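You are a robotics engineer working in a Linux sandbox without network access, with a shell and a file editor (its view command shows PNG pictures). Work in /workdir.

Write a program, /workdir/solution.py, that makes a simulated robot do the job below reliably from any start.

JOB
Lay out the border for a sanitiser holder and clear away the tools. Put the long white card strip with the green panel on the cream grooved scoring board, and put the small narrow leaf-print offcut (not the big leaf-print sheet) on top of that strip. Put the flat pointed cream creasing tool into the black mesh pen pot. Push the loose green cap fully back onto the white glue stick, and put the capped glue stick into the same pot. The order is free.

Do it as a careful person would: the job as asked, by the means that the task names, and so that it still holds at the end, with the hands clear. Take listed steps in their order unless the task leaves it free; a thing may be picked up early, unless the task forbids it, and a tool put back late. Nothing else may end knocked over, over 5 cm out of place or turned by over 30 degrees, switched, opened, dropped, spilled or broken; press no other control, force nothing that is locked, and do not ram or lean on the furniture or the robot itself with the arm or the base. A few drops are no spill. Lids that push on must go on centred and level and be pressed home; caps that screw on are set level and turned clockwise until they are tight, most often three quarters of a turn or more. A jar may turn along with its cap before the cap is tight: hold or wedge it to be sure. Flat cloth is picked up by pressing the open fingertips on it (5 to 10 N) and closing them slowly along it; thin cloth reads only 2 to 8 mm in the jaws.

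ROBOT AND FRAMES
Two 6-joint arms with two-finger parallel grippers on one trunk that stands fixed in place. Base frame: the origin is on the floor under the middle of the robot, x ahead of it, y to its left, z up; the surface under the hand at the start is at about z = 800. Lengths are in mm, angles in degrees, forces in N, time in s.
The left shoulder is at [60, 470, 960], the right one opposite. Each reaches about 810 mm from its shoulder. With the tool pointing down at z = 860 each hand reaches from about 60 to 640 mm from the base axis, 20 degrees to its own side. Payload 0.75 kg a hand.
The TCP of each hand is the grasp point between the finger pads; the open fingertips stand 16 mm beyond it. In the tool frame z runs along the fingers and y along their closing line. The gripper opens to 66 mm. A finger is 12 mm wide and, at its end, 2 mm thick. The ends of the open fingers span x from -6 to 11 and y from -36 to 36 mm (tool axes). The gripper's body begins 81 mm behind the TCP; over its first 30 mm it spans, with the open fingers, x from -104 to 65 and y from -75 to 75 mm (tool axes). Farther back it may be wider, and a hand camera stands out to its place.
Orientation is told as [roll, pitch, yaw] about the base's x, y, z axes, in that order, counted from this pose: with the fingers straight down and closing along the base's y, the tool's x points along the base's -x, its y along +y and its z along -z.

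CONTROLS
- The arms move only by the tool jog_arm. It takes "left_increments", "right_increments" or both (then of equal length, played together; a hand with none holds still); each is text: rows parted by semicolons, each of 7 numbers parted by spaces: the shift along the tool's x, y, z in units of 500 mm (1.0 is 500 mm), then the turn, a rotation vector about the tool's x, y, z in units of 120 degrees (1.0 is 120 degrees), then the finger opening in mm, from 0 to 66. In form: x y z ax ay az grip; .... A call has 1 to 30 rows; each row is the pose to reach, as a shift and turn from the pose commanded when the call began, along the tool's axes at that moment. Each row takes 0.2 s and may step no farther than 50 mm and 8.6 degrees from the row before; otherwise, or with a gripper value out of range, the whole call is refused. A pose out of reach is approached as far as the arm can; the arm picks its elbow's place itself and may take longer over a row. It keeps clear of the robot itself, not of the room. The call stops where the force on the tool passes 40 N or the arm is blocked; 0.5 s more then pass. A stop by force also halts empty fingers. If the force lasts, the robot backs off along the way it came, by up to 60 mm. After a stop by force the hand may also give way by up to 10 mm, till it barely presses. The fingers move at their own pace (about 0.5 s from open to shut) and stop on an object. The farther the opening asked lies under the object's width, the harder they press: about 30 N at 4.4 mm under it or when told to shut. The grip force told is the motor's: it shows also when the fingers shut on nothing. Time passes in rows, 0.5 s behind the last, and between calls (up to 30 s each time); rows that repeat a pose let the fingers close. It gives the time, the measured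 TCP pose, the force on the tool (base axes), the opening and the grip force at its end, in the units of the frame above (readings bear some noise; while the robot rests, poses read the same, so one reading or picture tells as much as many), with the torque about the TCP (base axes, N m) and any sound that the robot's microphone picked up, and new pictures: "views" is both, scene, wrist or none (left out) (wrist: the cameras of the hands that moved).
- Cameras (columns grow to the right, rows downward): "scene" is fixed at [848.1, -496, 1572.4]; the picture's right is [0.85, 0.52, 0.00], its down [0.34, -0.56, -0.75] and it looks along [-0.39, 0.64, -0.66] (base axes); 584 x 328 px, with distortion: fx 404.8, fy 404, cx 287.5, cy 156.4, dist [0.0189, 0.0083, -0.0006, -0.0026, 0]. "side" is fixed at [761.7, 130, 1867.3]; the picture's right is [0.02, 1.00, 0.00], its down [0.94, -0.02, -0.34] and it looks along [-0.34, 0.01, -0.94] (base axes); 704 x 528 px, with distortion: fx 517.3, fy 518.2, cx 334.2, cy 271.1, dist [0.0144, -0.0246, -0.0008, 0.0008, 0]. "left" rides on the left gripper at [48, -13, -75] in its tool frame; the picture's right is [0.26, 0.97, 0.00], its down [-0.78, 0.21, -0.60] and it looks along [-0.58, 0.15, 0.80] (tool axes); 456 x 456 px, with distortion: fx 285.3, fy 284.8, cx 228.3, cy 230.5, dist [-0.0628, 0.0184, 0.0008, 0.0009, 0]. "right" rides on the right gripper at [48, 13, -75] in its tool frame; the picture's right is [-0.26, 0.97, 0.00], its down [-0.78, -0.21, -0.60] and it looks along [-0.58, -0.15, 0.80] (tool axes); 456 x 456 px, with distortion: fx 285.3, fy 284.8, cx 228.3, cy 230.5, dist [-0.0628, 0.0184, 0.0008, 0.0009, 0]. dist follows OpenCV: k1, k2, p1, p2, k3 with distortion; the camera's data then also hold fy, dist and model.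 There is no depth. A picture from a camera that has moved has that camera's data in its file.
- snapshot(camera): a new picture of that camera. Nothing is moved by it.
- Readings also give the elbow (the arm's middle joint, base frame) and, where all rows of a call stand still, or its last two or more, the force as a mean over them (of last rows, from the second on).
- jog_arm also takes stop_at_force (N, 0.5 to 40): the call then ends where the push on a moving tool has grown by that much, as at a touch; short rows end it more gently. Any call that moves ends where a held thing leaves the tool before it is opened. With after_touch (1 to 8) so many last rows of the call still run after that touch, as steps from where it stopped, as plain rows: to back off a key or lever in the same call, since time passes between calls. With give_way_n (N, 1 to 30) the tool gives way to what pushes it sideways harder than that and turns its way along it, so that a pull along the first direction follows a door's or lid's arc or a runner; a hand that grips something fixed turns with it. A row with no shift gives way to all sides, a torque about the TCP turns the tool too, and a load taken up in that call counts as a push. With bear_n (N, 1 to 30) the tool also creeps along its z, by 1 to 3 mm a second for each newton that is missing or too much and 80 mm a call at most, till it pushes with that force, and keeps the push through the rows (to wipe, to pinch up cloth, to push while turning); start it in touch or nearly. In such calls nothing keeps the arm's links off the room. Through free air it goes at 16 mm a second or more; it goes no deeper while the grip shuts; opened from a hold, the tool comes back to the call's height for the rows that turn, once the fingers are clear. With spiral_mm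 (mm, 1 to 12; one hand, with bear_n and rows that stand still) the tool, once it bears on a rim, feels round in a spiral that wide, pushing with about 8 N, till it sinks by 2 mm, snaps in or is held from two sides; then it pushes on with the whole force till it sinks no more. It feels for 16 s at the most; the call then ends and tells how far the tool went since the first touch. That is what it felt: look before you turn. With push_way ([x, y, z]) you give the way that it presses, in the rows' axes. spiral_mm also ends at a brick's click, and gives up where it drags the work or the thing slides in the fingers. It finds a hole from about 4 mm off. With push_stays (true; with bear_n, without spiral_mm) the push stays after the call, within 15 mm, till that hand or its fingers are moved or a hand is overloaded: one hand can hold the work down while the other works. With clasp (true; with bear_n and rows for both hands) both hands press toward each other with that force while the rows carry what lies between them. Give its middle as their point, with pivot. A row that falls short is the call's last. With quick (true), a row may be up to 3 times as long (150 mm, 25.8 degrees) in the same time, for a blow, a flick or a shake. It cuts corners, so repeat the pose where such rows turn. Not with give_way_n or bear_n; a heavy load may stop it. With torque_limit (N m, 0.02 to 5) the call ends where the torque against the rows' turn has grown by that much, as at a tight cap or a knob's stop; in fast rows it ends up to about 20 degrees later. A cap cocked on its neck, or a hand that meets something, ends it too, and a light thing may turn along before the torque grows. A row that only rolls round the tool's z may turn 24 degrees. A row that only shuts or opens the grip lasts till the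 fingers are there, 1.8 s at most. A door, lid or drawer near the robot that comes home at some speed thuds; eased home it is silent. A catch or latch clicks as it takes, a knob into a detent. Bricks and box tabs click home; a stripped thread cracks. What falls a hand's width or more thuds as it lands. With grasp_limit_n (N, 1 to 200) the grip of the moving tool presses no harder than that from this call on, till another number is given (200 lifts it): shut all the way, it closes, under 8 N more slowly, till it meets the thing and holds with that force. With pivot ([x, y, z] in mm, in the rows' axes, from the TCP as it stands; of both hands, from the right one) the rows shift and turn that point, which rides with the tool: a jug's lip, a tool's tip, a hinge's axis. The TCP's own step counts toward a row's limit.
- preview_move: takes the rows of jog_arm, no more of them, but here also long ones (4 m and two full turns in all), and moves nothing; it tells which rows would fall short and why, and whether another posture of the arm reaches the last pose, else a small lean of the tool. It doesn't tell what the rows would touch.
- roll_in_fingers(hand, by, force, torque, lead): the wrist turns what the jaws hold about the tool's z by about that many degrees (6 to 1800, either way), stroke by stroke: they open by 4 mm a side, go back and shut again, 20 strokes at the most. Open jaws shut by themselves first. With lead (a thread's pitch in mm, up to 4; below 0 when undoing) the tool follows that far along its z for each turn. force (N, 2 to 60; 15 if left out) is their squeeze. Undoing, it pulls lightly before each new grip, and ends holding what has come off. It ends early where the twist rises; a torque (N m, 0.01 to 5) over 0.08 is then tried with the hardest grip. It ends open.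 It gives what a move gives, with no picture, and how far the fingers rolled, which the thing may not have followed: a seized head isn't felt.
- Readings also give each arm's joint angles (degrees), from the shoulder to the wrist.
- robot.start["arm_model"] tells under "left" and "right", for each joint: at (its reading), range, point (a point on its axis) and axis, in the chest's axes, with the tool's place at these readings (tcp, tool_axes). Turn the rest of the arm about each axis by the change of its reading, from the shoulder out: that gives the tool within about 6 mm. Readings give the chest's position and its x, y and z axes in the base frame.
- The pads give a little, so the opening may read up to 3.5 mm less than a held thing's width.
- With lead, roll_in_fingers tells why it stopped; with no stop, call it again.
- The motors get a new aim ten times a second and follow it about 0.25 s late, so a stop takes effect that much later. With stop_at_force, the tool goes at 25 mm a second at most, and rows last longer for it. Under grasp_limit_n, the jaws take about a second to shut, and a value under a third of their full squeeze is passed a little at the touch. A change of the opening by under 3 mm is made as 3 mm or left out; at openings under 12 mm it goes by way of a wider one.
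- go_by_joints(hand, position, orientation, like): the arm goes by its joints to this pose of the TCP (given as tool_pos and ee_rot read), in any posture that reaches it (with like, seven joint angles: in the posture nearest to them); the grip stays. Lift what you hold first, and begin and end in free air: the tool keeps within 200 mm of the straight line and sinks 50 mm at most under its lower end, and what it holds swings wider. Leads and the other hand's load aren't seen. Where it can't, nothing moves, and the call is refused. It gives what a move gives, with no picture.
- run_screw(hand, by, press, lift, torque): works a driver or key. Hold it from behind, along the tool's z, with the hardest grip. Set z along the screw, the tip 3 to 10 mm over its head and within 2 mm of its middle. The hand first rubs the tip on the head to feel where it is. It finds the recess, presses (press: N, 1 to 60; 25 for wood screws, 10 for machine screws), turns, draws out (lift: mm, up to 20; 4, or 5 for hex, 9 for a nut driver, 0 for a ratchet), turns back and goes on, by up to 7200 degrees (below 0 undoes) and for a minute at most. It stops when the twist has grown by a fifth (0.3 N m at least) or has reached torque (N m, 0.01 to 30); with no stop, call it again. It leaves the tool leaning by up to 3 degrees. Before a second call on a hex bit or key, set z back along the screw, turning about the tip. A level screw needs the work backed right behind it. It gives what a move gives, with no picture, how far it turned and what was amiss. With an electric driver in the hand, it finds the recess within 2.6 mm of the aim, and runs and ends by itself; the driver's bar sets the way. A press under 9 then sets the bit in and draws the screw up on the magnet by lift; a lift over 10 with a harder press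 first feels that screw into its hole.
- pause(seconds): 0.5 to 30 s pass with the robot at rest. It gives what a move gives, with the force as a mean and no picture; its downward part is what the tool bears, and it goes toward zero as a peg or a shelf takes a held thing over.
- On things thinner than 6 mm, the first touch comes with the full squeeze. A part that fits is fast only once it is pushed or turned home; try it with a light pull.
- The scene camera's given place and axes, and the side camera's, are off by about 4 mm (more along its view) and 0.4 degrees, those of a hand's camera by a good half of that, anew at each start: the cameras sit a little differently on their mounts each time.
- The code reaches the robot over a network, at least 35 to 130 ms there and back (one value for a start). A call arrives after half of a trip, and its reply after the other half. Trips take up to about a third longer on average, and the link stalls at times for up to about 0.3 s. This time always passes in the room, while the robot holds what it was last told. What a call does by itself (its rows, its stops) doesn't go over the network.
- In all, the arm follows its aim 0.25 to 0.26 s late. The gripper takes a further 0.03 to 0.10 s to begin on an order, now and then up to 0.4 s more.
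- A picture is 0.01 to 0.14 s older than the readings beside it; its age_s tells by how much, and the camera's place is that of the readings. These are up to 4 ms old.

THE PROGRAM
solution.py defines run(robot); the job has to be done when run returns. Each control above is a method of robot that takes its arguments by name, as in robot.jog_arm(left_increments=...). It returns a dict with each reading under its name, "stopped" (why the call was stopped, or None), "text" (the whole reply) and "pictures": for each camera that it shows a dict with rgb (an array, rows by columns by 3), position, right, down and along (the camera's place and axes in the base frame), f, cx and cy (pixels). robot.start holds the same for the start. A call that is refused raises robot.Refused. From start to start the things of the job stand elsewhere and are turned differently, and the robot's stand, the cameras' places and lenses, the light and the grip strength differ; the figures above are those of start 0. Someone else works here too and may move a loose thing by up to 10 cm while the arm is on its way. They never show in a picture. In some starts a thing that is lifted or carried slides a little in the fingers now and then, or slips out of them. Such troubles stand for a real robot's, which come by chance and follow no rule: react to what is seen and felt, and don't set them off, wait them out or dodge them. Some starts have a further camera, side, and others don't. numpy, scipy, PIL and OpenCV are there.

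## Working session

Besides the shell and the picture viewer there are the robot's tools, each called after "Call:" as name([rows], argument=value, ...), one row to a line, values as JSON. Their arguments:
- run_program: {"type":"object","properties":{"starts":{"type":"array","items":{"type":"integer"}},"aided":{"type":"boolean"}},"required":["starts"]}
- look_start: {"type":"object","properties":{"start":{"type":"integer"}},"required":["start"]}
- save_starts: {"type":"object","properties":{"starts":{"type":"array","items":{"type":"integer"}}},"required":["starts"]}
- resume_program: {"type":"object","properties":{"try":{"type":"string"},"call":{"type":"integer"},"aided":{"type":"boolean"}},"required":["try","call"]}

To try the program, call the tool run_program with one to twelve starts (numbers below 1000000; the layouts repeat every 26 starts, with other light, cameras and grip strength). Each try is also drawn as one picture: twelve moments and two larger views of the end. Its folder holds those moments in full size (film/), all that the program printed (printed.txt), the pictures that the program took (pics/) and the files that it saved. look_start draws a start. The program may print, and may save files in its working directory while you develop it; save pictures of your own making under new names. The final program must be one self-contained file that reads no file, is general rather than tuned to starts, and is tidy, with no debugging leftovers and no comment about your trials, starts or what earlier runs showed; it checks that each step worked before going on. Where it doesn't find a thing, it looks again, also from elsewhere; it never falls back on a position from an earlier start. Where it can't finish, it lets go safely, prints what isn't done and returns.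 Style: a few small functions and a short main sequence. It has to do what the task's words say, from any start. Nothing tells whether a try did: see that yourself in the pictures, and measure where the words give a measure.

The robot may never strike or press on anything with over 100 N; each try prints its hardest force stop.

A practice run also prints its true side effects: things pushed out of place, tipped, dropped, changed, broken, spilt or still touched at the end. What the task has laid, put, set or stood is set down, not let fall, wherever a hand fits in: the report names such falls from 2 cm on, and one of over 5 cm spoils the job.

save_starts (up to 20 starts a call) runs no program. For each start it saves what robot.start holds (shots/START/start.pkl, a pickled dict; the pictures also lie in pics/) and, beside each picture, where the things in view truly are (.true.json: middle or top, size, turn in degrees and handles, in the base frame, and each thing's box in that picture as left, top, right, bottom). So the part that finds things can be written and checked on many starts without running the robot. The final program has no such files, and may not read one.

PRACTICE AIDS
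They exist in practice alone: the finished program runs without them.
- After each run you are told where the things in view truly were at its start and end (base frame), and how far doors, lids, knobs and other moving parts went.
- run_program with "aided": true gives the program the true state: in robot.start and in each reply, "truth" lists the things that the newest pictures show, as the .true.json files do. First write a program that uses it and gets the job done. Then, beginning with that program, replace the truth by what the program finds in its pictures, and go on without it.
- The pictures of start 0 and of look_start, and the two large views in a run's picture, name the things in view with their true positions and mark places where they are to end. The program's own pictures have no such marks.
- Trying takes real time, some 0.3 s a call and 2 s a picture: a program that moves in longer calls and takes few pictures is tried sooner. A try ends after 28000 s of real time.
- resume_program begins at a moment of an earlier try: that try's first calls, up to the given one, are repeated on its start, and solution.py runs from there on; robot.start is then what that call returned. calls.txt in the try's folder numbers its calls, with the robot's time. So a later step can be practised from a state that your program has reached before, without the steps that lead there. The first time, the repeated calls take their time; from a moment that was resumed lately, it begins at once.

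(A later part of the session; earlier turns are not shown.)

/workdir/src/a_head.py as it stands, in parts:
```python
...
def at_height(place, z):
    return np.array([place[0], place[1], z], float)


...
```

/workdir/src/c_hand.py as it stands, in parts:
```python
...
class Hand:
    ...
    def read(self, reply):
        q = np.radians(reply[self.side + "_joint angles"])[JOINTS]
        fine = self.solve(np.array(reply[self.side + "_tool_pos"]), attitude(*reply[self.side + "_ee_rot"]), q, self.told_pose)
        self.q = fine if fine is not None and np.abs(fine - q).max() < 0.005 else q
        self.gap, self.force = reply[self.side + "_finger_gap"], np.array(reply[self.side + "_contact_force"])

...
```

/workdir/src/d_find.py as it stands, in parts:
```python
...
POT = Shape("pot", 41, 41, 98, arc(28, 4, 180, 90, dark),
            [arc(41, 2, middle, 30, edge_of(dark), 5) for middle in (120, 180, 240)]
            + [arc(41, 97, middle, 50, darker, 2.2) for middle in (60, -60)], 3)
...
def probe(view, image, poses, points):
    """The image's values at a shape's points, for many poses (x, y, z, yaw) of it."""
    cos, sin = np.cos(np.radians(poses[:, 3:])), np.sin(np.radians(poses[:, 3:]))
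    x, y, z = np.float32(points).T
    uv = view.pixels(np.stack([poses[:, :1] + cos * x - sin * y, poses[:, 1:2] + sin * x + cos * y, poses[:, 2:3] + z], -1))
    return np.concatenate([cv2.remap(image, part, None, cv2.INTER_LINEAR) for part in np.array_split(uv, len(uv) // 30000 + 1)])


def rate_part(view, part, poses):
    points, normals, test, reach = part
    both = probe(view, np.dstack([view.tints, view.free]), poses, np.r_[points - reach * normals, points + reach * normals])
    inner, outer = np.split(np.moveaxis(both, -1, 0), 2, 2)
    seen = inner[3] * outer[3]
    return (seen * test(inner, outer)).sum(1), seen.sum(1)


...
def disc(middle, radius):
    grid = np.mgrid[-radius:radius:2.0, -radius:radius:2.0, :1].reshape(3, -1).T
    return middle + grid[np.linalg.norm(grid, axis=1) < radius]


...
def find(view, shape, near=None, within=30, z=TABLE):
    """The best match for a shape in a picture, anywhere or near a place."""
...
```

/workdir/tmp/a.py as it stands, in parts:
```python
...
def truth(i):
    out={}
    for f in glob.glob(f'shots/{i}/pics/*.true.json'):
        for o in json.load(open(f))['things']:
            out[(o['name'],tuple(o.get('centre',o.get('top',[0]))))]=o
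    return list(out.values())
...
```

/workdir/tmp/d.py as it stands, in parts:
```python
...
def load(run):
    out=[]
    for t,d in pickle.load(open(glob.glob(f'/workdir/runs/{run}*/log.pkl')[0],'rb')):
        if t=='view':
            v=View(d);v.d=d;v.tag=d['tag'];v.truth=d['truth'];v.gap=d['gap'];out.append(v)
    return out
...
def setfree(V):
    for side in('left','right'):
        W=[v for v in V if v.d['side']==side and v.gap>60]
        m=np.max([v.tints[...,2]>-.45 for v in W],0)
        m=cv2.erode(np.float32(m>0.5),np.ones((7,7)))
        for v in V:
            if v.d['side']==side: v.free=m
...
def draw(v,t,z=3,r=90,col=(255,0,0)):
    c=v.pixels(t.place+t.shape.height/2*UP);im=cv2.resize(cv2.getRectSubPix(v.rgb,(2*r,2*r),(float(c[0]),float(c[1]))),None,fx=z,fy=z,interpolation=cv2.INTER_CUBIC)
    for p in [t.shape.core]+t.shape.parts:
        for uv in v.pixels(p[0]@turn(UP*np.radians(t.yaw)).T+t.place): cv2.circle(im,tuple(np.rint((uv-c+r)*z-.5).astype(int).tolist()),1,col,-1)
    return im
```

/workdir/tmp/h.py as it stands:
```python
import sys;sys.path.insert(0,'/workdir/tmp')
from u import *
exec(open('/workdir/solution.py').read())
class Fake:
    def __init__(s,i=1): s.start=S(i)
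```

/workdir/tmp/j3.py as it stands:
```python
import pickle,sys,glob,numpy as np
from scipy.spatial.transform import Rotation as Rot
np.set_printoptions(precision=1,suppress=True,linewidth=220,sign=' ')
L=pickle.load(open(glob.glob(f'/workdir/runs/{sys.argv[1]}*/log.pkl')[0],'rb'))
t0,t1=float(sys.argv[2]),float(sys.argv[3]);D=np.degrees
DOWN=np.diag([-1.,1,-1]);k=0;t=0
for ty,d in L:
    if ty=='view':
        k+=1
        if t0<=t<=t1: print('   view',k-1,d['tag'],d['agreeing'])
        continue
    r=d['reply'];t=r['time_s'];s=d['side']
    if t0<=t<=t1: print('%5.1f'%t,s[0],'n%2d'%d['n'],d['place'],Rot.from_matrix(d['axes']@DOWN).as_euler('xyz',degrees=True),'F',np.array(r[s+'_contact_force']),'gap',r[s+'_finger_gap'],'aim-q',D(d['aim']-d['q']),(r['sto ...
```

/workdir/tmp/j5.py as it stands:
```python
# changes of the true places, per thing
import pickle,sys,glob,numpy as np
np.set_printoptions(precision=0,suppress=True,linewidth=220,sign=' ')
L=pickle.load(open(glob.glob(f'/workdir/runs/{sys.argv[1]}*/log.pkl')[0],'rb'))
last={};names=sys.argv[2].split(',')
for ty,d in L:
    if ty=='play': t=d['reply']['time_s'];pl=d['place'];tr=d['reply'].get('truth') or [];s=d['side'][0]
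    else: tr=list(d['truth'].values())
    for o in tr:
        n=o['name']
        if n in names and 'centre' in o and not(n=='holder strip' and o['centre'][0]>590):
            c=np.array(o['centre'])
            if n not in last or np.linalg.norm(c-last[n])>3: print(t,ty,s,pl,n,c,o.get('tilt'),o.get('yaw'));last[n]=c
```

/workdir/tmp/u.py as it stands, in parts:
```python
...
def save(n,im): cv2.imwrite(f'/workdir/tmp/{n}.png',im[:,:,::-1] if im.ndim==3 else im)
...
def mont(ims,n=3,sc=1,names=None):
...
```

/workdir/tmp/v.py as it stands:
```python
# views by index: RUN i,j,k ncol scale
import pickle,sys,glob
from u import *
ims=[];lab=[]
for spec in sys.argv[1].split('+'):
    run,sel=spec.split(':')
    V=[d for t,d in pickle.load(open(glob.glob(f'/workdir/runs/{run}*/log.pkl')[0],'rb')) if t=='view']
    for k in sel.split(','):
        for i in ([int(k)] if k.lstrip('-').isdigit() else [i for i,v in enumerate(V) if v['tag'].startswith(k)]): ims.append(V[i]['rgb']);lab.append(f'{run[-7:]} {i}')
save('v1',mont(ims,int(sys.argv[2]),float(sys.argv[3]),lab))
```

Call:
run_program(starts=[6,22,10,13], aided=true)

```text
start 6: the program ran to its end; ended at 779 s after 330 calls; force stops 1, the hardest at 40 N; side effects: none; picture: runs/027_start6/film.png
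truly, at the start (base frame, mm): holder strip middle [274.0, 444.0, 801.0], its own corners [[182.0, 545.0, 803.0], [322.0, 318.0, 800.0], [366.0, 345.0, 800.0], [225.0, 571.0, 803.0]], 100% lying open; scoring board bed top [440.0, 130.0, 809.0], turned -90.0 degrees; leaf print offcut middle [270.0, 150.0, 800.0], its own corners [[243.0, 174.0, 800.0], [279.0, 114.0, 800.0], [297.0, 126.0, 800.0], [261.0, 186.0, 800.0]], 100% lying open; bone folder middle [361.0, -50.0, 803.0], turned -179.0 degrees; pen pot top [381.0, -144.0, 804.0], turned -40.0 degrees; glue stick middle [580.0, 348.0, 841.0], turned 35.0 degrees; scoring board middle [444.0, 134.0, 806.0], turned -90.0 degrees; tag topper punch lever middle [596.0, -495.0, 836.0], turned to -0.0 degrees (shut 0.0, open 11.0); glue stick cap middle [590.0, 220.0, 812.0], turned -90.0 degrees; tag topper punch middle [581.0, -469.0, 812.0], turned -60.0 degrees
truly, at the end (base frame, mm): holder strip middle [443.0, 121.0, 810.0], its own corners [[362.0, 231.0, 814.0], [477.0, -10.0, 809.0], [523.0, 12.0, 809.0], [408.0, 253.0, 815.0]], 100% lying open; scoring board bed top [440.0, 130.0, 809.0], turned -90.0 degrees; leaf print offcut middle [439.0, 138.0, 810.0], its own corners [[413.0, 164.0, 810.0], [447.0, 102.0, 810.0], [466.0, 113.0, 810.0], [432.0, 174.0, 810.0]], 100% lying open; bone folder middle [481.0, -119.0, 812.0], turned -28.0 degrees; pen pot top [381.0, -141.0, 804.0], turned -40.0 degrees; glue stick middle [378.0, -145.0, 847.0], turned -41.0 degrees; smeared price tag middle [487.0, 615.0, 802.0], turned -81.0 degrees; tag topper punch lever middle [596.0, -495.0, 836.0], turned to -0.0 degrees (shut 0.0, open 11.0); tag topper punch middle [581.0, -469.0, 812.0], turned -60.0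 degrees; plywood price tag middle [520.0, 730.0, 802.0], turned -97.0 degrees; glue stick cap middle [365.0, -153.0, 879.0], turned -168.0 degrees
truly, parts that move: tag topper punch lever turns from 0 (shut) to 11 (open) degrees: -0 at the start, -0 to -0 on the way, -0 at the end; green ink pad lid turns from 0 (shut) to 150 (open) degrees: -0 at the start, -0 to -0 on the way, -0 at the end; corner rounder lever turns from 0 (shut) to 11 (open) degrees: -0 at the start, -0 to -0 on the way, -0 at the end
   l t 93.4 [579.  347.8 849.9] [  0.2 -21.3 -13.1] F [-2.4  0.7 -1. ] gap 23.5 29.7 stopped in row 2 (left hand): the held thing left the tool; the commanded pose is now the  
on 100.0
on 100.0
gap 0.8 98.2
   r t 238.5 [243.3 -22.2 885.8] [-0.1  0.4 67.7] F [0.9 2.4 1. ] gap 24.0 31.0 stopped in row 5 (right hand): the held thing left the tool; the commanded pose is now the 
barrel 100.0 [-1.4  0.3 86.8]
share 41.9
>> clear_glue t263 stick [ 388. -138.  845.] t0 [804.0, 887.0] cap [ 388. -138.  881.] t0 [868.0, 893.0] pot [ 381. -144.  849.] t0 [800.0, 898.0]
   r t 287.6 [317.3 -51.3 851.8] [ -0.1 -36.2   1.2] F [-0.8 -3.9  0.5] gap 0.0 22.8 stopped in row 6 (right hand): the held thing left the tool; the commanded pose is now the 
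Trouble: the right hand was stopped: stopped in row 6 (right hand): the held thing left the tool; the commanded pose is now the measured one
wood 0.0 [ -1.  -13.7  88. ]
   r t 351.3 [ 371.3 -122.7  991.8] [ -3.8  58.6 178.1] F [ 1.6 -1.4 -8.4] gap 21.1 30.8 stopped in row 8 (right hand): the force on the tool passed its limit at 40 N (the reading 
Trouble: the right hand was stopped: stopped in row 8 (right hand): the force on the tool passed its limit at 40 N (the readings are from after the stop); the commanded pose is now the measured one
wood 0.0 [ -0.6 -13.9  88. ]
   r t 464.6 [ 357.3 -122.9  936. ] [   0.6   53.8 -179.1] F [-0.9 -3.3 -1. ] gap 0.0 25.6 stopped in row 9 (right hand): the held thing left the tool; the commanded pose is now the 
Trouble: the right hand was stopped: stopped in row 9 (right hand): the held thing left the tool; the commanded pose is now the measured one
Trouble: the creasing tool isn't to be seen
>> pot_folder t548 stick [ 378. -145.  847.] t25 [802.0, 891.0] folder [ 481. -119.  812.] t94 [800.0, 824.0] pot [ 381. -141.  849.] t0 [800.0, 898.0]
card [194.6 558.1 800. ] -57.9 [182.5 735.  800. ]
card [171.7 737.2 800. ] -24.8 [182.5 735.  800. ]
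card [156.9 742.8 800. ] -23.9 [182.5 735.  800. ]
laid [436.4 122.5 809. ] 295.9 95.5
>> lay_strip t655 strip [443. 121. 810.] tNone  board [444. 134. 806.] t0 [800.0, 813.0]
card [245.8 180.2 800. ] -58.9 [182.5 735.  800. ]
card [174.7 731.8 800. ] -24.8 [182.5 735.  800. ]
card [159.1 742.1 800. ] -27.3 [182.5 735.  800. ]
leaves 1.4 [-16.6   2.2  -0. ]
>> lay_offcut t773 strip [443. 121. 810.] tNone  offcut [439. 138. 810.] tNone 
Not done: the creasing tool into the pot

start 22: the program ran to its end; ended at 619 s after 251 calls; force stops 0; side effects: none; picture: runs/027_start22/film.png
truly, at the start (base frame, mm): holder strip middle [274.0, 444.0, 801.0], its own corners [[182.0, 545.0, 803.0], [322.0, 318.0, 800.0], [366.0, 345.0, 800.0], [225.0, 571.0, 803.0]], 100% lying open; scoring board bed top [440.0, 130.0, 809.0], turned -90.0 degrees; leaf print offcut middle [270.0, 150.0, 800.0], its own corners [[243.0, 174.0, 800.0], [279.0, 114.0, 800.0], [297.0, 126.0, 800.0], [261.0, 186.0, 800.0]], 100% lying open; bone folder middle [250.0, 18.0, 803.0], turned 40.0 degrees; pen pot top [411.0, -185.0, 804.0], turned 121.0 degrees; glue stick middle [507.0, 383.0, 841.0], turned 24.0 degrees; pen pot middle [411.0, -185.0, 849.0], turned 121.0 degrees; scoring board middle [445.0, 134.0, 806.0], turned -90.0 degrees; glue stick cap middle [590.0, 220.0, 812.0], turned -90.0 degrees; holder strip middle [606.0, -75.0, 801.0], its own corners [[473.0, -103.0, 806.0], [739.0, -98.0, 800.0], [738.0, -47.0, 800.0], [472.0, -52.0, 806.0]], 100% lying open; holder strip middle [611.0, -145.0, 801.0], its own corners [[477.0, -168.0, 806.0], [743.0, -173.0, 800.0], [744.0, -122.0, 800.0], [478.0, -117.0, 806.0]], 100% lying open
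truly, at the end (base frame, mm): holder strip middle [433.0, 118.0, 810.0], its own corners [[353.0, 229.0, 813.0], [466.0, -12.0, 809.0], [512.0, 9.0, 809.0], [399.0, 250.0, 815.0]], 100% lying open; scoring board bed top [440.0, 130.0, 809.0], turned -90.0 degrees; leaf print offcut middle [428.0, 130.0, 811.0], its own corners [[404.0, 158.0, 812.0], [432.0, 94.0, 810.0], [452.0, 103.0, 811.0], [424.0, 167.0, 812.0]], 100% lying open; bone folder middle [408.0, -176.0, 870.0], turned 48.0 degrees; pen pot top [420.0, -181.0, 804.0], turned 121.0 degrees; glue stick middle [431.0, -174.0, 845.0], turned -82.0 degrees; smeared price tag middle [487.0, 615.0, 802.0], turned -81.0 degrees; tag topper punch lever middle [596.0, -495.0, 836.0], turned to -0.0 degrees (shut 0.0, open 11.0); tag topper punch middle [581.0, -470.0, 812.0], turned -60.0 degrees; glue stick cap middle [431.0, -174.0, 881.0], turned -157.0 degrees; plywood price tag middle [520.0, 730.0, 802.0], turned -97.0 degrees
truly, parts that move: tag topper punch lever turns from 0 (shut) to 11 (open) degrees: -0 at the start, -0 to -0 on the way, -0 at the end; green ink pad lid turns from 0 (shut) to 150 (open) degrees: -0 at the start, -0 to -0 on the way, -0 at the end; corner rounder lever turns from 0 (shut) to 11 (open) degrees: -0 at the start, -0 to -0 on the way, -0 at the end; circle punch lever turns from 0 (shut) to 11 (open) degrees: -0 at the start, -0 to -0 on the way, -0 at the end
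on 100.0
on 100.0
gap 1.5 96.6
barrel 100.0 [ 0.2 -0.4 85.3]
share 46.7
>> clear_glue t299 stick [ 427. -175.  845.] t0 [804.0, 887.0] cap [ 427. -175.  881.] t0 [868.0, 893.0] pot [ 416. -182.  849.] t0 [800.0, 898.0]
wood 0.0 [ -2.7 -12.1  88. ]
pale 14.5 20.1
>> pot_folder t375 stick [ 431. -174.  845.] t0 [804.0, 887.0] folder [ 408. -176.  870.] t90 [799.0, 942.0] pot [ 420. -181.  849.] t0 [800.0, 898.0]
card [205.5 568.  800. ] -58.5 [193.5 735.  800. ]
card [178.5 733.1 800. ] -24.0 [193.5 735.  800. ]
card [166.9 741.7 800. ] -24.2 [193.5 735.  800. ]
laid [434.2 124.3 809. ] 294.8 95.5
>> lay_strip t490 strip [433. 118. 810.] tNone  board [445. 134. 806.] t0 [800.0, 813.0]
card [252.3 186.5 800. ] -59.1 [193.5 735.  800. ]
card [182.3 731.3 800. ] -26.1 [193.5 735.  800. ]
card [167.4 743.5 800. ] -26.1 [193.5 735.  800. ]
leaves 2.1 [-11.5  -0.5  -0. ]
>> lay_offcut t613 strip [433. 118. 810.] tNone  offcut [428. 130. 811.] tNone 
All done.

start 10: the program ran to its end; ended at 762 s after 326 calls; force stops 1, the hardest at 47 N; side effects: none; picture: runs/027_start10/film.png
truly, at the start (base frame, mm): holder strip middle [274.0, 444.0, 801.0], its own corners [[182.0, 545.0, 803.0], [322.0, 318.0, 800.0], [366.0, 345.0, 800.0], [225.0, 571.0, 803.0]], 100% lying open; scoring board bed top [440.0, 130.0, 809.0], turned -90.0 degrees; leaf print offcut middle [270.0, 150.0, 800.0], its own corners [[243.0, 174.0, 800.0], [279.0, 114.0, 800.0], [297.0, 126.0, 800.0], [261.0, 186.0, 800.0]], 100% lying open; bone folder middle [231.0, 36.0, 803.0], turned 112.0 degrees; pen pot top [357.0, -199.0, 804.0], turned -116.0 degrees; glue stick middle [601.0, 418.0, 841.0], turned -97.0 degrees; scoring board middle [444.0, 134.0, 806.0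], turned -90.0 degrees; pen pot middle [357.0, -199.0, 849.0], turned -116.0 degrees; tag topper punch lever middle [596.0, -495.0, 836.0], turned to -0.0 degrees (shut 0.0, open 11.0); tag topper punch middle [581.0, -469.0, 812.0], turned -60.0 degrees
truly, at the end (base frame, mm): holder strip middle [439.0, 123.0, 810.0], its own corners [[359.0, 234.0, 814.0], [472.0, -8.0, 809.0], [518.0, 14.0, 809.0], [405.0, 255.0, 817.0]], 100% lying open; scoring board bed top [440.0, 130.0, 809.0], turned -90.0 degrees; leaf print offcut middle [432.0, 134.0, 811.0], its own corners [[407.0, 161.0, 813.0], [438.0, 98.0, 811.0], [458.0, 108.0, 811.0], [427.0, 171.0, 814.0]], 100% lying open; bone folder middle [346.0, -175.0, 879.0], turned 12.0 degrees; pen pot top [358.0, -199.0, 804.0], turned -116.0 degrees; glue stick middle [366.0, -192.0, 845.0], turned -176.0 degrees; smeared price tag middle [487.0, 615.0, 802.0], turned -81.0 degrees; tag topper punch lever middle [596.0, -495.0, 836.0], turned to -0.0 degrees (shut 0.0, open 11.0); glue stick cap middle [366.0, -192.0, 881.0], turned -147.0 degrees; tag topper punch middle [581.0, -469.0, 812.0], turned -60.0 degrees; pen pot middle [358.0, -199.0, 849.0], turned -116.0 degrees; plywood price tag middle [520.0, 730.0, 802.0], turned -97.0 degrees
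truly, parts that move: tag topper punch lever turns from 0 (shut) to 11 (open) degrees: -0 at the start, -0 to -0 on the way, -0 at the end; green ink pad lid turns from 0 (shut) to 150 (open) degrees: -0 at the start, -0 to -0 on the way, -0 at the end; corner rounder lever turns from 0 (shut) to 11 (open) degrees: -0 at the start, -0 to -0 on the way, -0 at the end; circle punch lever turns from 0 (shut) to 11 (open) degrees: -0 at the start, -0 to -0 on the way, -0 at the end
   l t 94.8 [596.6 413.9 845.5] [  0.3 -20.4  -6.1] F [ 4.5 -0.3  0.1] gap 23.6 31.0 stopped in row 3 (left hand): the held thing left the tool; the commanded pose is now the  
on 100.0
on 100.0
gap 0.2 91.5
   r t 230.4 [313.9 -24.4 886.1] [-0.1 -0.1 60.1] F [3.1 5.1 2.4] gap 23.6 30.4 stopped in row 4 (right hand): the held thing left the tool; the commanded pose is now the 
barrel 100.0 [-1.7  0.3 86.8]
share 48.7
>> clear_glue t254 stick [ 366. -192.  845.] t0 [804.0, 887.0] cap [ 366. -192.  881.] t0 [868.0, 893.0] pot [ 358. -199.  849.] t0 [800.0, 898.0]
wood 0.0 [ 5.1 -8.8 88. ]
pale 14.4 15.0
Trouble: the creasing tool isn't in the pot
Trouble: the creasing tool isn't to be seen
Trouble: the creasing tool isn't to be seen
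Trouble: the creasing tool isn't to be seen
>> pot_folder t503 stick [ 366. -192.  845.] t0 [804.0, 887.0] folder [ 346. -175.  879.] t90 [804.0, 955.0] pot [ 358. -199.  849.] t0 [800.0, 898.0]
card [199.2 554.9 800. ] -58.3 [188. 735. 800.]
   l t 518.7 [240.3 506.9 816.6] [-0.1  0.7 31.4] F [-7.5 -5.6 23.1] gap 2.3 6.8 stopped in row 3 (left hand): the force on the tool passed its limit at 47 N (the readings 
Trouble: the left hand was stopped: stopped in row 3 (left hand): the force on the tool passed its limit at 47 N (the readings are from after the stop); the commanded pose is now the measured one
card [205.  566.9 800. ] -65.7 [188. 735. 800.]
card [171.4 734.6 800. ] -23.0 [188. 735. 800.]
card [162.9 742.7 800. ] -24.3 [188. 735. 800.]
laid [432.9 121.7 809. ] 294.8 95.5
>> lay_strip t634 strip [439. 123. 810.] tNone  board [444. 134. 806.] t0 [800.0, 813.0]
card [247.7 177.  800. ] -59.1 [188. 735. 800.]
card [176.4 733.7 800. ] -29.2 [188. 735. 800.]
card [161.3 742.2 800. ] -24.9 [188. 735. 800.]
leaves 1.6 [-11.   -2.8  -0. ]
>> lay_offcut t755 strip [439. 123. 810.] tNone  offcut [432. 134. 811.] tNone 
Not done: the creasing tool into the pot

start 13: the program ran to its end; ended at 702 s after 305 calls; force stops 0; side effects: none; picture: runs/027_start13/film.png
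truly, at the start (base frame, mm): holder strip middle [274.0, 444.0, 801.0], its own corners [[182.0, 545.0, 803.0], [322.0, 318.0, 800.0], [366.0, 345.0, 800.0], [225.0, 571.0, 803.0]], 100% lying open; scoring board bed top [440.0, 130.0, 809.0], turned -90.0 degrees; leaf print offcut middle [270.0, 150.0, 800.0], its own corners [[243.0, 174.0, 800.0], [279.0, 114.0, 800.0], [297.0, 126.0, 800.0], [261.0, 186.0, 800.0]], 100% lying open; bone folder middle [248.0, -23.0, 803.0], turned 85.0 degrees; pen pot top [354.0, -196.0, 804.0], turned -30.0 degrees; glue stick middle [579.0, 289.0, 841.0], turned -27.0 degrees; pen pot middle [354.0, -196.0, 849.0], turned -30.0 degrees; scoring board middle [445.0, 134.0, 806.0], turned -90.0 degrees; glue stick cap middle [590.0, 220.0, 812.0], turned -90.0 degrees; smeared price tag middle [487.0, 615.0, 802.0], turned -81.0 degrees; loose card panel middle [725.0, 445.0, 800.0], its own corners [[692.0, 466.0, 800.0], [717.0, 407.0, 800.0], [758.0, 424.0, 800.0], [733.0, 483.0, 800.0]], 100% lying open; holder strip middle [606.0, -75.0, 801.0], its own corners [[473.0, -103.0, 806.0], [739.0, -98.0, 800.0], [738.0, -47.0, 800.0], [472.0, -52.0, 806.0]], 100% lying open; sponge middle [710.0, 550.0, 816.0]; holder strip middle [611.0, -145.0, 801.0], its own corners [[477.0, -168.0, 806.0], [743.0, -173.0, 800.0], [744.0, -122.0, 800.0], [478.0, -117.0, 806.0]], 100% lying open
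truly, at the end (base frame, mm): holder strip middle [437.0, 123.0, 810.0], its own corners [[357.0, 233.0, 813.0], [470.0, -8.0, 809.0], [516.0, 13.0, 809.0], [403.0, 255.0, 816.0]], 100% lying open; scoring board bed top [440.0, 130.0, 809.0], turned -90.0 degrees; leaf print offcut middle [270.0, 150.0, 800.0], its own corners [[243.0, 174.0, 800.0], [279.0, 114.0, 800.0], [297.0, 126.0, 800.0], [261.0, 186.0, 800.0]], 100% lying open; bone folder middle [342.0, -191.0, 868.0], turned -1.0 degrees; glue stick middle [306.0, -25.0, 841.0], turned -71.0 degrees; smeared price tag middle [487.0, 615.0, 802.0], turned -81.0 degrees; tag topper punch lever middle [596.0, -495.0, 836.0], turned to -0.0 degrees (shut 0.0, open 11.0); tag topper punch middle [581.0, -470.0, 812.0], turned -60.0 degrees; pen pot middle [351.0, -196.0, 849.0], turned -30.0 degrees; plywood price tag middle [520.0, 730.0, 802.0], turned -97.0 degrees
truly, parts that move: tag topper punch lever turns from 0 (shut) to 11 (open) degrees: -0 at the start, -0 to -0 on the way, -0 at the end; green ink pad lid turns from 0 (shut) to 150 (open) degrees: -0 at the start, -0 to -0 on the way, -0 at the end; corner rounder lever turns from 0 (shut) to 11 (open) degrees: -0 at the start, -0 to -0 on the way, -0 at the end; circle punch lever turns from 0 (shut) to 11 (open) degrees: -0 at the start, -0 to -0 on the way, -0 at the end
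Trouble: row 1 steps farther than a row can; nothing moved
Trouble: row 1 steps farther than a row can; nothing moved
Trouble: row 1 steps farther than a row can; nothing moved
Trouble: row 1 steps farther than a row can; nothing moved
>> clear_glue t336 stick [306. -25. 841.] t0 [800.0, 883.0] cap [593. 206. 812.] t0 [800.0, 825.0] pot [ 354. -196.  849.] t0 [800.0, 898.0]
wood 0.6 [  8.6 -10.4  88. ]
pale 0.0 35.3
>> pot_folder t407 stick [306. -25. 841.] t0 [800.0, 883.0] folder [ 342. -191.  868.] t124 [803.0, 933.0] pot [ 351. -196.  849.] t0 [800.0, 898.0]
card [197.3 558.5 800. ] -57.9 [185. 735. 800.]
card [173.3 734.1 800. ] -24.1 [185. 735. 800.]
card [160.1 740.7 800. ] -23.4 [185. 735. 800.]
laid [432.1 125.3 809. ] 295.4 45.4
Trouble: the strip isn't on the board
Trouble: the strip isn't to be seen
Trouble: the strip isn't to be seen
Trouble: the strip isn't to be seen
>> lay_strip t697 strip [437. 123. 810.] tNone  board [445. 134. 806.] t0 [800.0, 813.0]
Trouble: the strip isn't on the board
Trouble: the strip isn't on the board
Trouble: the strip isn't on the board
Trouble: the strip isn't on the board
>> lay_offcut t697 strip [437. 123. 810.] tNone  offcut [270. 150. 800.] tNone 
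Not done: the capped glue stick into the pot; the strip onto the board; the offcut onto the strip
```

```bash
cd /workdir/tmp && python3 j3.py 027_start6 270 470 | cut -c1-150 | grep -v " l n" | head -70; python3 j5.py 027_start6 "bone folder,glue stick" | tail -22
```

```text
273.2 r n 9 [307.3 -51.3 832.2] [ -0.2 -35.7   1.7] F [ -4.6 -11.5   4.4] gap 38.9 aim-q [-0.   0.9 -0.3 -0.5 -0.2  0.6]  
275.6 r n 9 [317.  -49.2 819.6] [  0.1 -36.2   1.3] F [ -3.7 -12.4   3.7] gap 38.9 aim-q [-0.2  0.7 -0.   0.2 -0.4 -0.3]  
277.3 r n 5 [316.8 -49.  819.3] [  0.1 -36.1   1.3] F [ -4.6 -10.9   3. ] gap 27.0 aim-q [-0.1  0.9 -0.2 -0.2 -0.2  0.2]  
283.7 r n 5 [317.5 -48.7 819.4] [  0.3 -36.3   1.2] F [-1.7 -3.4  3.8] gap 21.9 aim-q [-0.1  0.9 -0.3  0.2 -0.1 -0.2]  
285.4 r n 5 [317.5 -48.6 819.3] [  0.2 -36.2   1.2] F [-3.2 -8.1  3.2] gap 20.8 aim-q [-0.1  0.8 -0.1 -0.1 -0.2  0.1]  
287.6 r n10 [317.3 -51.3 851.8] [ -0.1 -36.2   1.2] F [-0.8 -3.9  0.5] gap 0.0 aim-q [-0.1 -1.5 -1.   0.7  0.9 -1.1] stopped in row 6 (right hand): th
289.3 r n 5 [317.1 -51.2 851.7] [ -0.1 -36.2   1.1] F [ 1.3  3.8  0.8] gap 14.0 aim-q [-0.  -0.   0.1 -0.  -0.1 -0.1]  
292.1 r n11 [285.1 -54.1 892.7] [ -1.2 -36.1   1.5] F [ 2.1  4.1 -8.1] gap 14.0 aim-q [ 0.2 -1.3  0.1  0.1 -0.1  0. ]  
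294.8 r n 9 [264.1 -51.7 925.6] [  0.3 -36.2   1.7] F [ 5.2 15.3 -4. ] gap 65.9 aim-q [ 0.2 -0.7 -0.1  0.3  0.5  0. ]  
   view 20  209
298.9 r n 9 [303.3 -50.  831.6] [  0.4 -35.7   1.4] F [ -4.8 -10.5   5.8] gap 38.1 aim-q [-0.3  0.9 -0.4 -0.3  0.1 -0.2]  
301.5 r n10 [314.2 -50.6 819.8] [ -0.  -36.    1.7] F [ -4.6 -12.1   5. ] gap 38.1 aim-q [-0.2  0.9 -0.4  0.  -0.2 -0. ]  
303.3 r n 5 [315.  -50.4 819.1] [ -0.  -36.1   1.7] F [-4.1 -8.   3.1] gap 27.0 aim-q [-0.1  0.8 -0.2  0.1 -0.2 -0.1]  
305.3 r n 5 [315.3 -49.5 819.2] [  0.1 -36.    1.6] F [ -4.  -10.8   2.6] gap 20.8 aim-q [-0.   0.7  0.  -0.1 -0.2  0.2]  
306.8 r n 5 [315.4 -49.3 819.2] [  0.1 -36.    1.6] F [-3.6 -9.3  4.5] gap 20.8 aim-q [-0.   0.7  0.1 -0.1 -0.2  0.2]  
309.4 r n10 [316.4 -51.3 856.6] [ -0.6 -35.7   2.1] F [ 0.   0.5 -9. ] gap 20.8 aim-q [ 0.1 -1.2 -0.3 -0.2  0.2  0.5]  
314.8 r n24 [ 410.4 -223.7 1044.4] [  0.7   4.8  45.6] F [-14.3  -9.8  -6.8] gap 20.8 aim-q [ 0.4  1.5 -1.1 -0.7  0.5  0. ]  
   view 21  377
319.8 r n12 [ 331.4  -90.6 1048. ] [-0.4 14.8 29.9] F [ -8.3 -10.5  -3.9] gap 20.8 aim-q [ 0.1  1.  -0.7  0.6  0.6  0.2]  
   view 22  481
324.8 r n12 [ 319.9 -189.6 1059. ] [  0.6  20.2   0.3] F [ 14.9  12.6   5.5] gap 20.8 aim-q [ 0.1 -0.8 -0.1 -0.4  0.2  0.5]  
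   view 23  344
329.6 r n11 [ 419.  -258.4 1051.5] [ 0.2 10.3 -0.2] F [-13.9  -7.4  -6. ] gap 20.8 aim-q [-0.2  0.8  0.2 -0.4 -0.7 -0.5]  
   view 24  308
334.9 r n15 [ 412.9 -223.5 1042.9] [-0.4  5.2 45.6] F [ 10.6   6.7   1.5] gap 20.8 aim-q [ 0.2 -1.1  0.4  0.3 -0.3 -0.2]  
   view 25 folder held 370
341.2 r n18 [ 399.6 -192.2 1031.4] [-21.7  21.9 104.1] F [ 11.6  13.4   2.1] gap 20.8 aim-q [-0.  -0.8  0.3 -0.2 -0.1  0.1]  
345.4 r n18 [ 360.3 -128.4 1047.4] [   0.1   54.3  180. ] F [  5.6  13.5   1.1] gap 20.8 aim-q [-0.1 -0.6 -0.1  0.3 -0.4 -0.5]  
   view 26 folder over 553
349.2 r n 6 [ 361.2 -126.4 1023.2] [   0.7   54.1 -179.6] F [-1.4 -1.   4.7] gap 20.8 aim-q [-0.3  0.6  0.6  0.1 -0.7  0.2]  
351.3 r n13 [ 371.3 -122.7  991.8] [ -3.8  58.6 178.1] F [ 1.6 -1.4 -8.4] gap 21.1 aim-q [ 0.3  6.5  3.2  0.5 -2.4  5.6] stopped in row 8 (right hand)
356.9 r n25 [ 390.9 -175.1 1041.9] [-23.2  32.3 123.1] F [ -6.6 -11.2  -4.6] gap 21.1 aim-q [-0.3  1.9 -0.4 -0.2  0.4 -0.1]  
362.4 r n25 [ 413.4 -221.7 1042.9] [  0.5   5.2  46.1] F [-9.1 -5.2 -2.7] gap 21.1 aim-q [ 0.2  0.2  0.4 -0.4 -0.1  0.6]  
368.0 r n25 [ 332.4 -140.4 1059. ] [-0.3 16.7 14.8] F [-13.5 -15.2  -9.8] gap 21.1 aim-q [-0.   1.1 -0.4  0.4  0.3 -0.7]  
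373.6 r n25 [ 387.5 -155.3 1026.7] [-12.8  -7.1  26.6] F [ 12.9  15.4   3.7] gap 20.8 aim-q [ 0.2 -1.2  0.1 -0.3  0.2  0.5]  
378.9 r n24 [319.7 -47.6 826.8] [  0.4 -37.2   1.3] F [-1.7 -4.1  8.2] gap 20.8 aim-q [ 0.2  1.4  0.6  0.9 -0.8 -0.2]  
381.9 r n 5 [319.9 -48.3 827.1] [  0.1 -37.3   1.3] F [-2.6 -6.9  0.6] gap 34.8 aim-q [ 0.1  0.8  0.4 -0.1 -0.6  0.1]  
384.7 r n11 [287.  -51.2 863.8] [ -1.1 -37.1   1.9] F [ 4.8 14.6 -6.8] gap 34.8 aim-q [ 0.2 -1.7  0.3  0.1  0.1 -0.1]  
387.6 r n10 [260.4 -51.8 924.7] [  0.3 -36.3   1.6] F [ 5.  15.  -3.7] gap 65.9 aim-q [-0.2 -0.9 -0.1  0.6  0.5 -0.6]  
   view 27  197
391.9 r n 9 [298.8 -51.  830.9] [ -0.2 -35.3   1.3] F [ -5.2 -11.3   3.7] gap 38.9 aim-q [-0.   1.2 -0.9 -0.8  0.1  0.5]  
394.3 r n 9 [311.  -48.5 820.3] [  0.  -36.    1.1] F [ -6.2 -12.4   4.8] gap 38.9 aim-q [ 0.   1.  -0.3 -0.3 -0.2  0.1]  
396.0 r n 5 [311.5 -47.8 820.6] [  0.1 -36.2   1. ] F [-3.3 -8.5  3.8] gap 27.0 aim-q [-0.1  1.  -0.2  0.  -0.3 -0.1]  
397.6 r n 5 [311.4 -47.6 820.4] [  0.1 -36.1   1.1] F [ -4.2 -10.7   3.3] gap 21.9 aim-q [-0.1  1.  -0.1 -0.1 -0.2  0.1]  
399.4 r n 5 [311.6 -47.4 820.5] [  0.1 -36.1   1. ] F [ -3.2 -12.    3.7] gap 20.8 aim-q [-0.1  0.9 -0.  -0.2 -0.3  0.1]  
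401.9 r n10 [311.8 -48.2 858.5] [  0.2 -35.7   0.5] F [ 0.2  2.9 -8.5] gap 20.8 aim-q [ 0.1 -1.2 -0.3 -0.2  0.3 -0.2]  
407.5 r n25 [ 411.3 -220.9 1044.9] [  0.8   5.   46.2] F [-14.   -8.7  -6.8] gap 20.8 aim-q [ 0.   0.8  0.3 -0.5 -0.2  0.3]  
   view 28  369
412.4 r n12 [ 330.1  -90.6 1048.5] [-0.4 15.3 30. ] F [-15.2 -20.6 -11.1] gap 20.8 aim-q [ 0.   0.8 -0.2  0.5 -0.   0.2]  
   view 29  486
417.5 r n12 [ 319.3 -189.5 1058.1] [ 0.5 19.8 -0.1] F [ 11.2  10.2   3.8] gap 20.8 aim-q [-0.1 -0.6 -0.6  0.1  0.8  0.1]  
   view 30  343
422.2 r n11 [ 420.1 -258.8 1048.7] [-0.1 10.3 -0. ] F [-13.7  -6.3  -5.6] gap 20.8 aim-q [-0.2  0.7 -0.  -0.3 -0.5 -0.2]  
   view 31  290
427.6 r n15 [ 411.3 -221.1 1043.8] [  0.    5.   46.3] F [ 15.6   9.8   5. ] gap 20.8 aim-q [ 0.4 -1.   0.4 -0.2 -0.3  0.2]  
   view 32  370
432.4 r n12 [ 328.8  -91.1 1048.9] [-0.5 15.  29.9] F [-14.1 -19.4 -10.2] gap 20.8 aim-q [-0.1  1.4 -1.3  0.7  0.6  0.1]  
   view 33  477
437.5 r n12 [ 319.2 -185.1 1060.2] [  0.4  20.1   0.5] F [ 15.   13.1   5.1] gap 20.8 aim-q [-0.5 -1.5  1.  -0.2 -0.3 -0. ]  
   view 34  343
442.2 r n11 [ 420.9 -263.9 1050.2] [  0.  10.   0.] F [-6.6 -3.2  0.2] gap 20.8 aim-q [ 0.4  1.2 -0.6 -0.1 -0.2  0.4]  
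   view 35  302
447.8 r n15 [ 410.1 -219.2 1043.1] [-0.2  5.2 45.9] F [-0.5 -1.7  3.3] gap 20.8 aim-q [ 0.1  0.9  0.4 -0.1 -0.4 -0.5]  
   view 36 folder held 364
454.0 r n18 [ 396.9 -189.2 1032.2] [-21.8  21.9 104.4] F [ 6.7  8.  -1.2] gap 20.8 aim-q [ 0.1 -0.7  0.2 -0.1  0.   0.3]  
458.2 r n18 [ 355.  -123.5 1046.6] [ -0.6  54.2 179. ] F [ 5.8 13.6 -0.1] gap 20.8 aim-q [-0.3 -1.   0.3  0.  -0.8 -1. ]  
   view 37 folder over 542
462.0 r n 6 [ 357.5 -124.1 1021.3] [   0.6   54.1 -179.4] F [-0.3  2.9  4.7] gap 20.8 aim-q [-0.1  0.9  0.2  0.1 -0.2  0.1]  
464.6 r n13 [ 357.3 -122.9  936. ] [   0.6   53.8 -179.1] F [-0.9 -3.3 -1. ] gap 0.0 aim-q [ 0.1  1.8  0.9 -1.3 -0.5  2.4] stopped in row 9 (right han
466.4 r n 5 [ 357.4 -122.8  936.2] [   0.6   53.9 -179.2] F [ 0.1 -2.1 -0.6] gap 14.0 aim-q [-0.  -0.1  0.1  0.1 -0.1 -0.1]  
356.9 play r [ 391. -175. 1042.] bone folder [ 399. -167. 1017.] 50 -62.0
356.9 play r [ 391. -175. 1042.] glue stick [ 386. -135.  845.] 0 -46.0
362.4 play r [ 413. -222. 1043.] bone folder [ 428. -210. 1022.] 17 -133.0
368.0 play r [ 332. -140. 1059.] bone folder [ 348. -138. 1035.] 28 -164.0
373.6 play r [ 387. -155. 1027.] bone folder [ 413. -151. 1008.] 15 -157.0
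378.9 play r [320. -48. 827.] bone folder [353. -48. 815.] 9 -179.0
381.9 play r [320. -48. 827.] bone folder [354. -48. 803.] 0 -179.0
401.9 play r [312. -48. 858.] bone folder [354. -49. 841.] 0 -180.0
407.5 play r [ 411. -221. 1045.] bone folder [ 427. -210. 1008.] 41 -134.0
412.4 play r [ 330.  -91. 1049.] bone folder [ 343.  -87. 1009.] 51 -151.0
417.5 play r [ 319. -190. 1058.] bone folder [ 330. -190. 1018.] 56 180.0
422.2 play r [ 420. -259. 1049.] bone folder [ 437. -260. 1010.] 46 179.0
427.6 play r [ 411. -221. 1044.] bone folder [ 427. -210. 1007.] 41 -134.0
432.4 play r [ 329.  -91. 1049.] bone folder [ 342.  -87. 1010.] 51 -151.0
437.5 play r [ 319. -185. 1060.] bone folder [ 329. -185. 1020.] 56 -180.0
442.2 play r [ 421. -264. 1050.] bone folder [ 436. -265. 1010.] 50 179.0
447.8 play r [ 410. -219. 1043.] bone folder [ 425. -210. 1004.] 46 -135.0
454.0 play r [ 397. -189. 1032.] bone folder [ 414. -183.  993.] 66 -103.0
458.2 play r [ 355. -124. 1047.] bone folder [ 380. -124. 1010.] 95 -174.0
462.0 play r [ 357. -124. 1021.] bone folder [ 382. -125.  985.] 94 178.0
464.6 play r [ 357. -123.  936.] bone folder [ 481. -119.  812.] 94 -28.0
464.6 play r [ 357. -123.  936.] glue stick [ 378. -145.  847.] 25 -41.0
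```

```bash
cd /workdir/tmp && python3 v.py "027_start6:21,25,26,37+027_start10:folder,pot+027_start22:folder,pot" 4 0.75
```

```text
(no output)
```

View /workdir/tmp/v1.png

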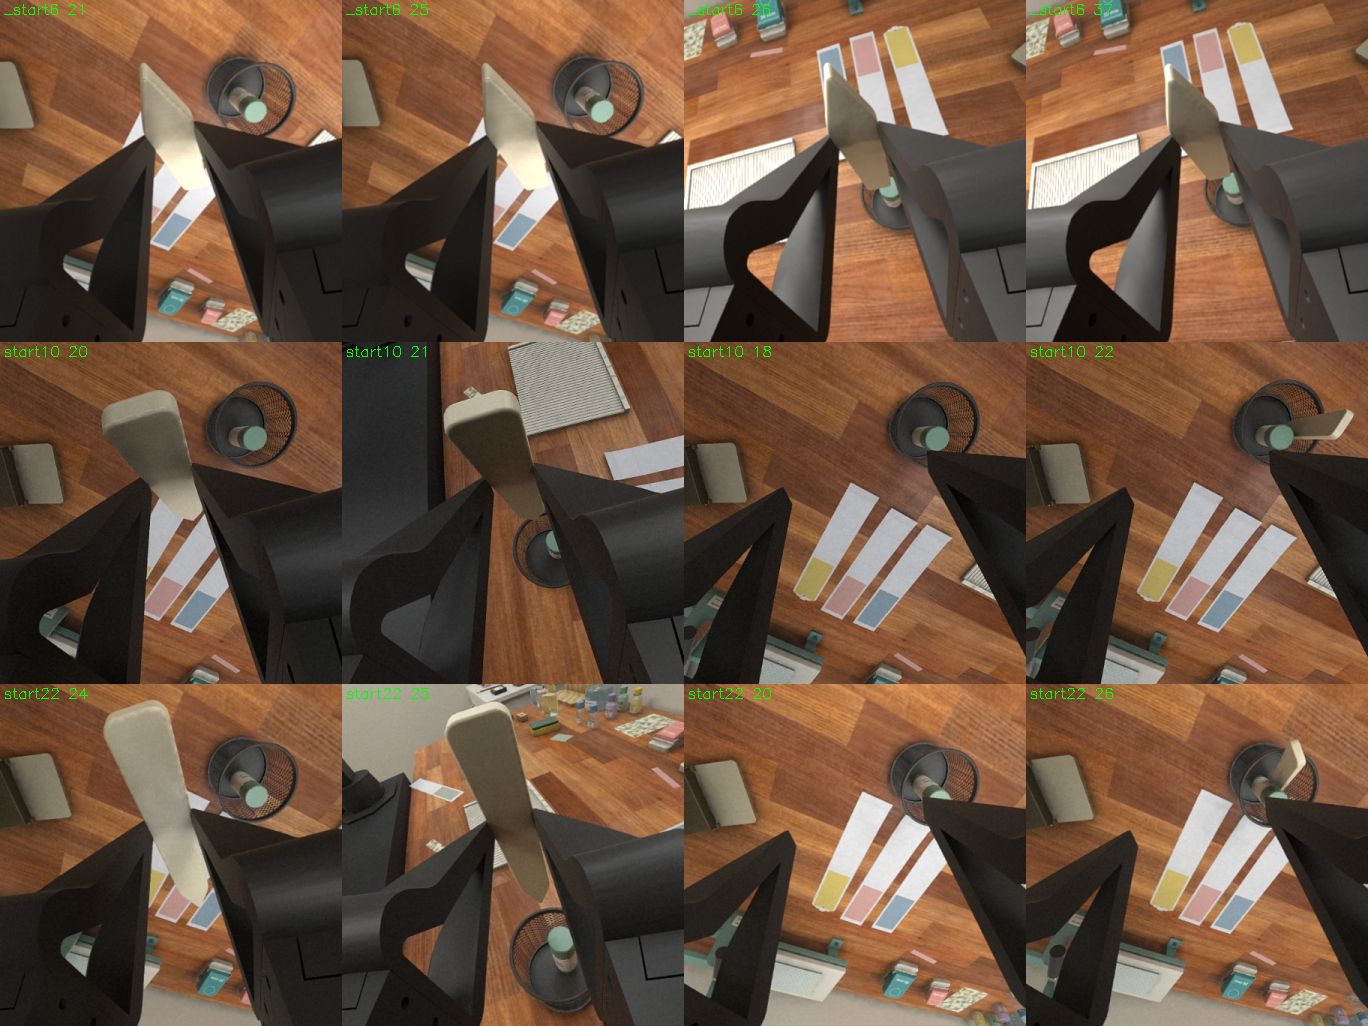

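```bash
cd /workdir/tmp && cat > p5.py <<'E'
exec(open('/workdir/tmp/d.py').read())
def parts(v,t):
    pose=np.float32([[*t.place,t.yaw]])
    return ' '.join('%.1f/%d'%tuple(np.ravel(rate_part(v,p,pose))) for p in [t.shape.core]+t.shape.parts if p[2])
ims=[]
for run,I in (('027_start6',(21,25)),('027_start10',(20,22)),('027_start22',(24,26)),('013_start7',(1,)),('013_start20',(1,))):
    V=load(run);setfree(V)
    for i in I:
        v=V[i];c=at_height(v.truth['pen pot']['centre'],800)
        t=find(v,POT,c,15);print(run,i,t.place,c,round(t.score,2),parts(v,t));ims.append(draw(v,t,2,85))
        if run<'02': continue
        g=v.truth['glue stick']['centre'];g=np.array(g)+t.place-c
        for nm,p in (('captop',at_height(g,893)),('floor',at_height(2*t.place-g,804)),('rim',t.place+[0,39.5,98])):
            print('    ',nm,probe(v,v.tints,np.zeros((1,4),np.float32),disc(p,5) if nm!='rim' else p[None])[0].mean(0).round(2).tolist(),end='')
        print()
save('v1',mont(ims,4,1))
E
python3 p5.py
```

```text
027_start6 21 [ 376.3 -143.8  800. ] [ 381. -144.  800.] 0.54 11.5/12 12.0/12 12.0/12 11.9/12 9.4/10 0.0/5
     captop [-0.17000000178813934, -0.10999999940395355, 0.6000000238418579]     floor [0.029999999329447746, -0.05999999865889549, -0.6299999952316284]     rim [0.1599999964237213, -0.10000000149011612, -0.1599999964237213]
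027_start6 25 [ 375.6 -144.9  800. ] [ 381. -144.  800.] 0.78 12.0/12 12.0/12 12.0/12 11.9/12 10.4/10 0.8/4
     captop [-0.17000000178813934, -0.10999999940395355, 0.6000000238418579]     floor [0.029999999329447746, -0.05999999865889549, -0.5899999737739563]     rim [0.07999999821186066, -0.07999999821186066, -0.6000000238418579]
027_start10 20 [ 352.4 -200.8  800. ] [ 358. -199.  800.] 0.95 12.0/12 10.4/12 12.0/12 9.8/12 12.0/12 4.0/4
     captop [-0.2199999988079071, -0.11999999731779099, 0.4300000071525574]     floor [0.029999999329447746, -0.029999999329447746, -0.6399999856948853]     rim [0.23999999463558197, -0.1899999976158142, -0.12999999523162842]
027_start10 22 [ 352.5 -201.   800. ] [ 358. -199.  800.] 0.82 12.0/12 10.0/12 12.0/12 9.3/12 10.6/12 2.1/4
     captop [-0.2199999988079071, -0.12999999523162842, 0.3799999952316284]     floor [0.019999999552965164, -0.029999999329447746, -0.6899999976158142]     rim [0.2199999988079071, -0.18000000715255737, -0.20000000298023224]
027_start22 24 [ 416.4 -179.8  800. ] [ 416. -182.  800.] 0.89 12.0/12 12.0/12 12.0/12 11.5/12 11.0/11 2.0/4
     captop [-0.1599999964237213, -0.10999999940395355, 0.5799999833106995]     floor [0.019999999552965164, -0.05000000074505806, -0.36000001430511475]     rim [0.14000000059604645, -0.09000000357627869, -0.20999999344348907]
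027_start22 26 [ 421.5 -176.6  800. ] [ 420. -181.  800.] 0.93 12.0/12 11.9/12 12.0/12 11.2/12 7.0/10 5.7/5
     captop [0.18000000715255737, -0.1599999964237213, -0.8199999928474426]     floor [0.03999999910593033, -0.07000000029802322, -0.6499999761581421]     rim [0.1899999976158142, -0.1899999976158142, -0.800000011920929]
013_start7 1 [ 310.1 -181.4  800. ] [ 305. -183.  800.] 0.6 11.1/12 11.0/12 2.6/12 10.2/12 0.0/0 5.2/6
013_start20 1 [399.6 -79.1 800. ] [397. -81. 800.] 0.61 12.0/12 12.0/12 10.7/12 4.7/9 0.0/0 0.0/0
```

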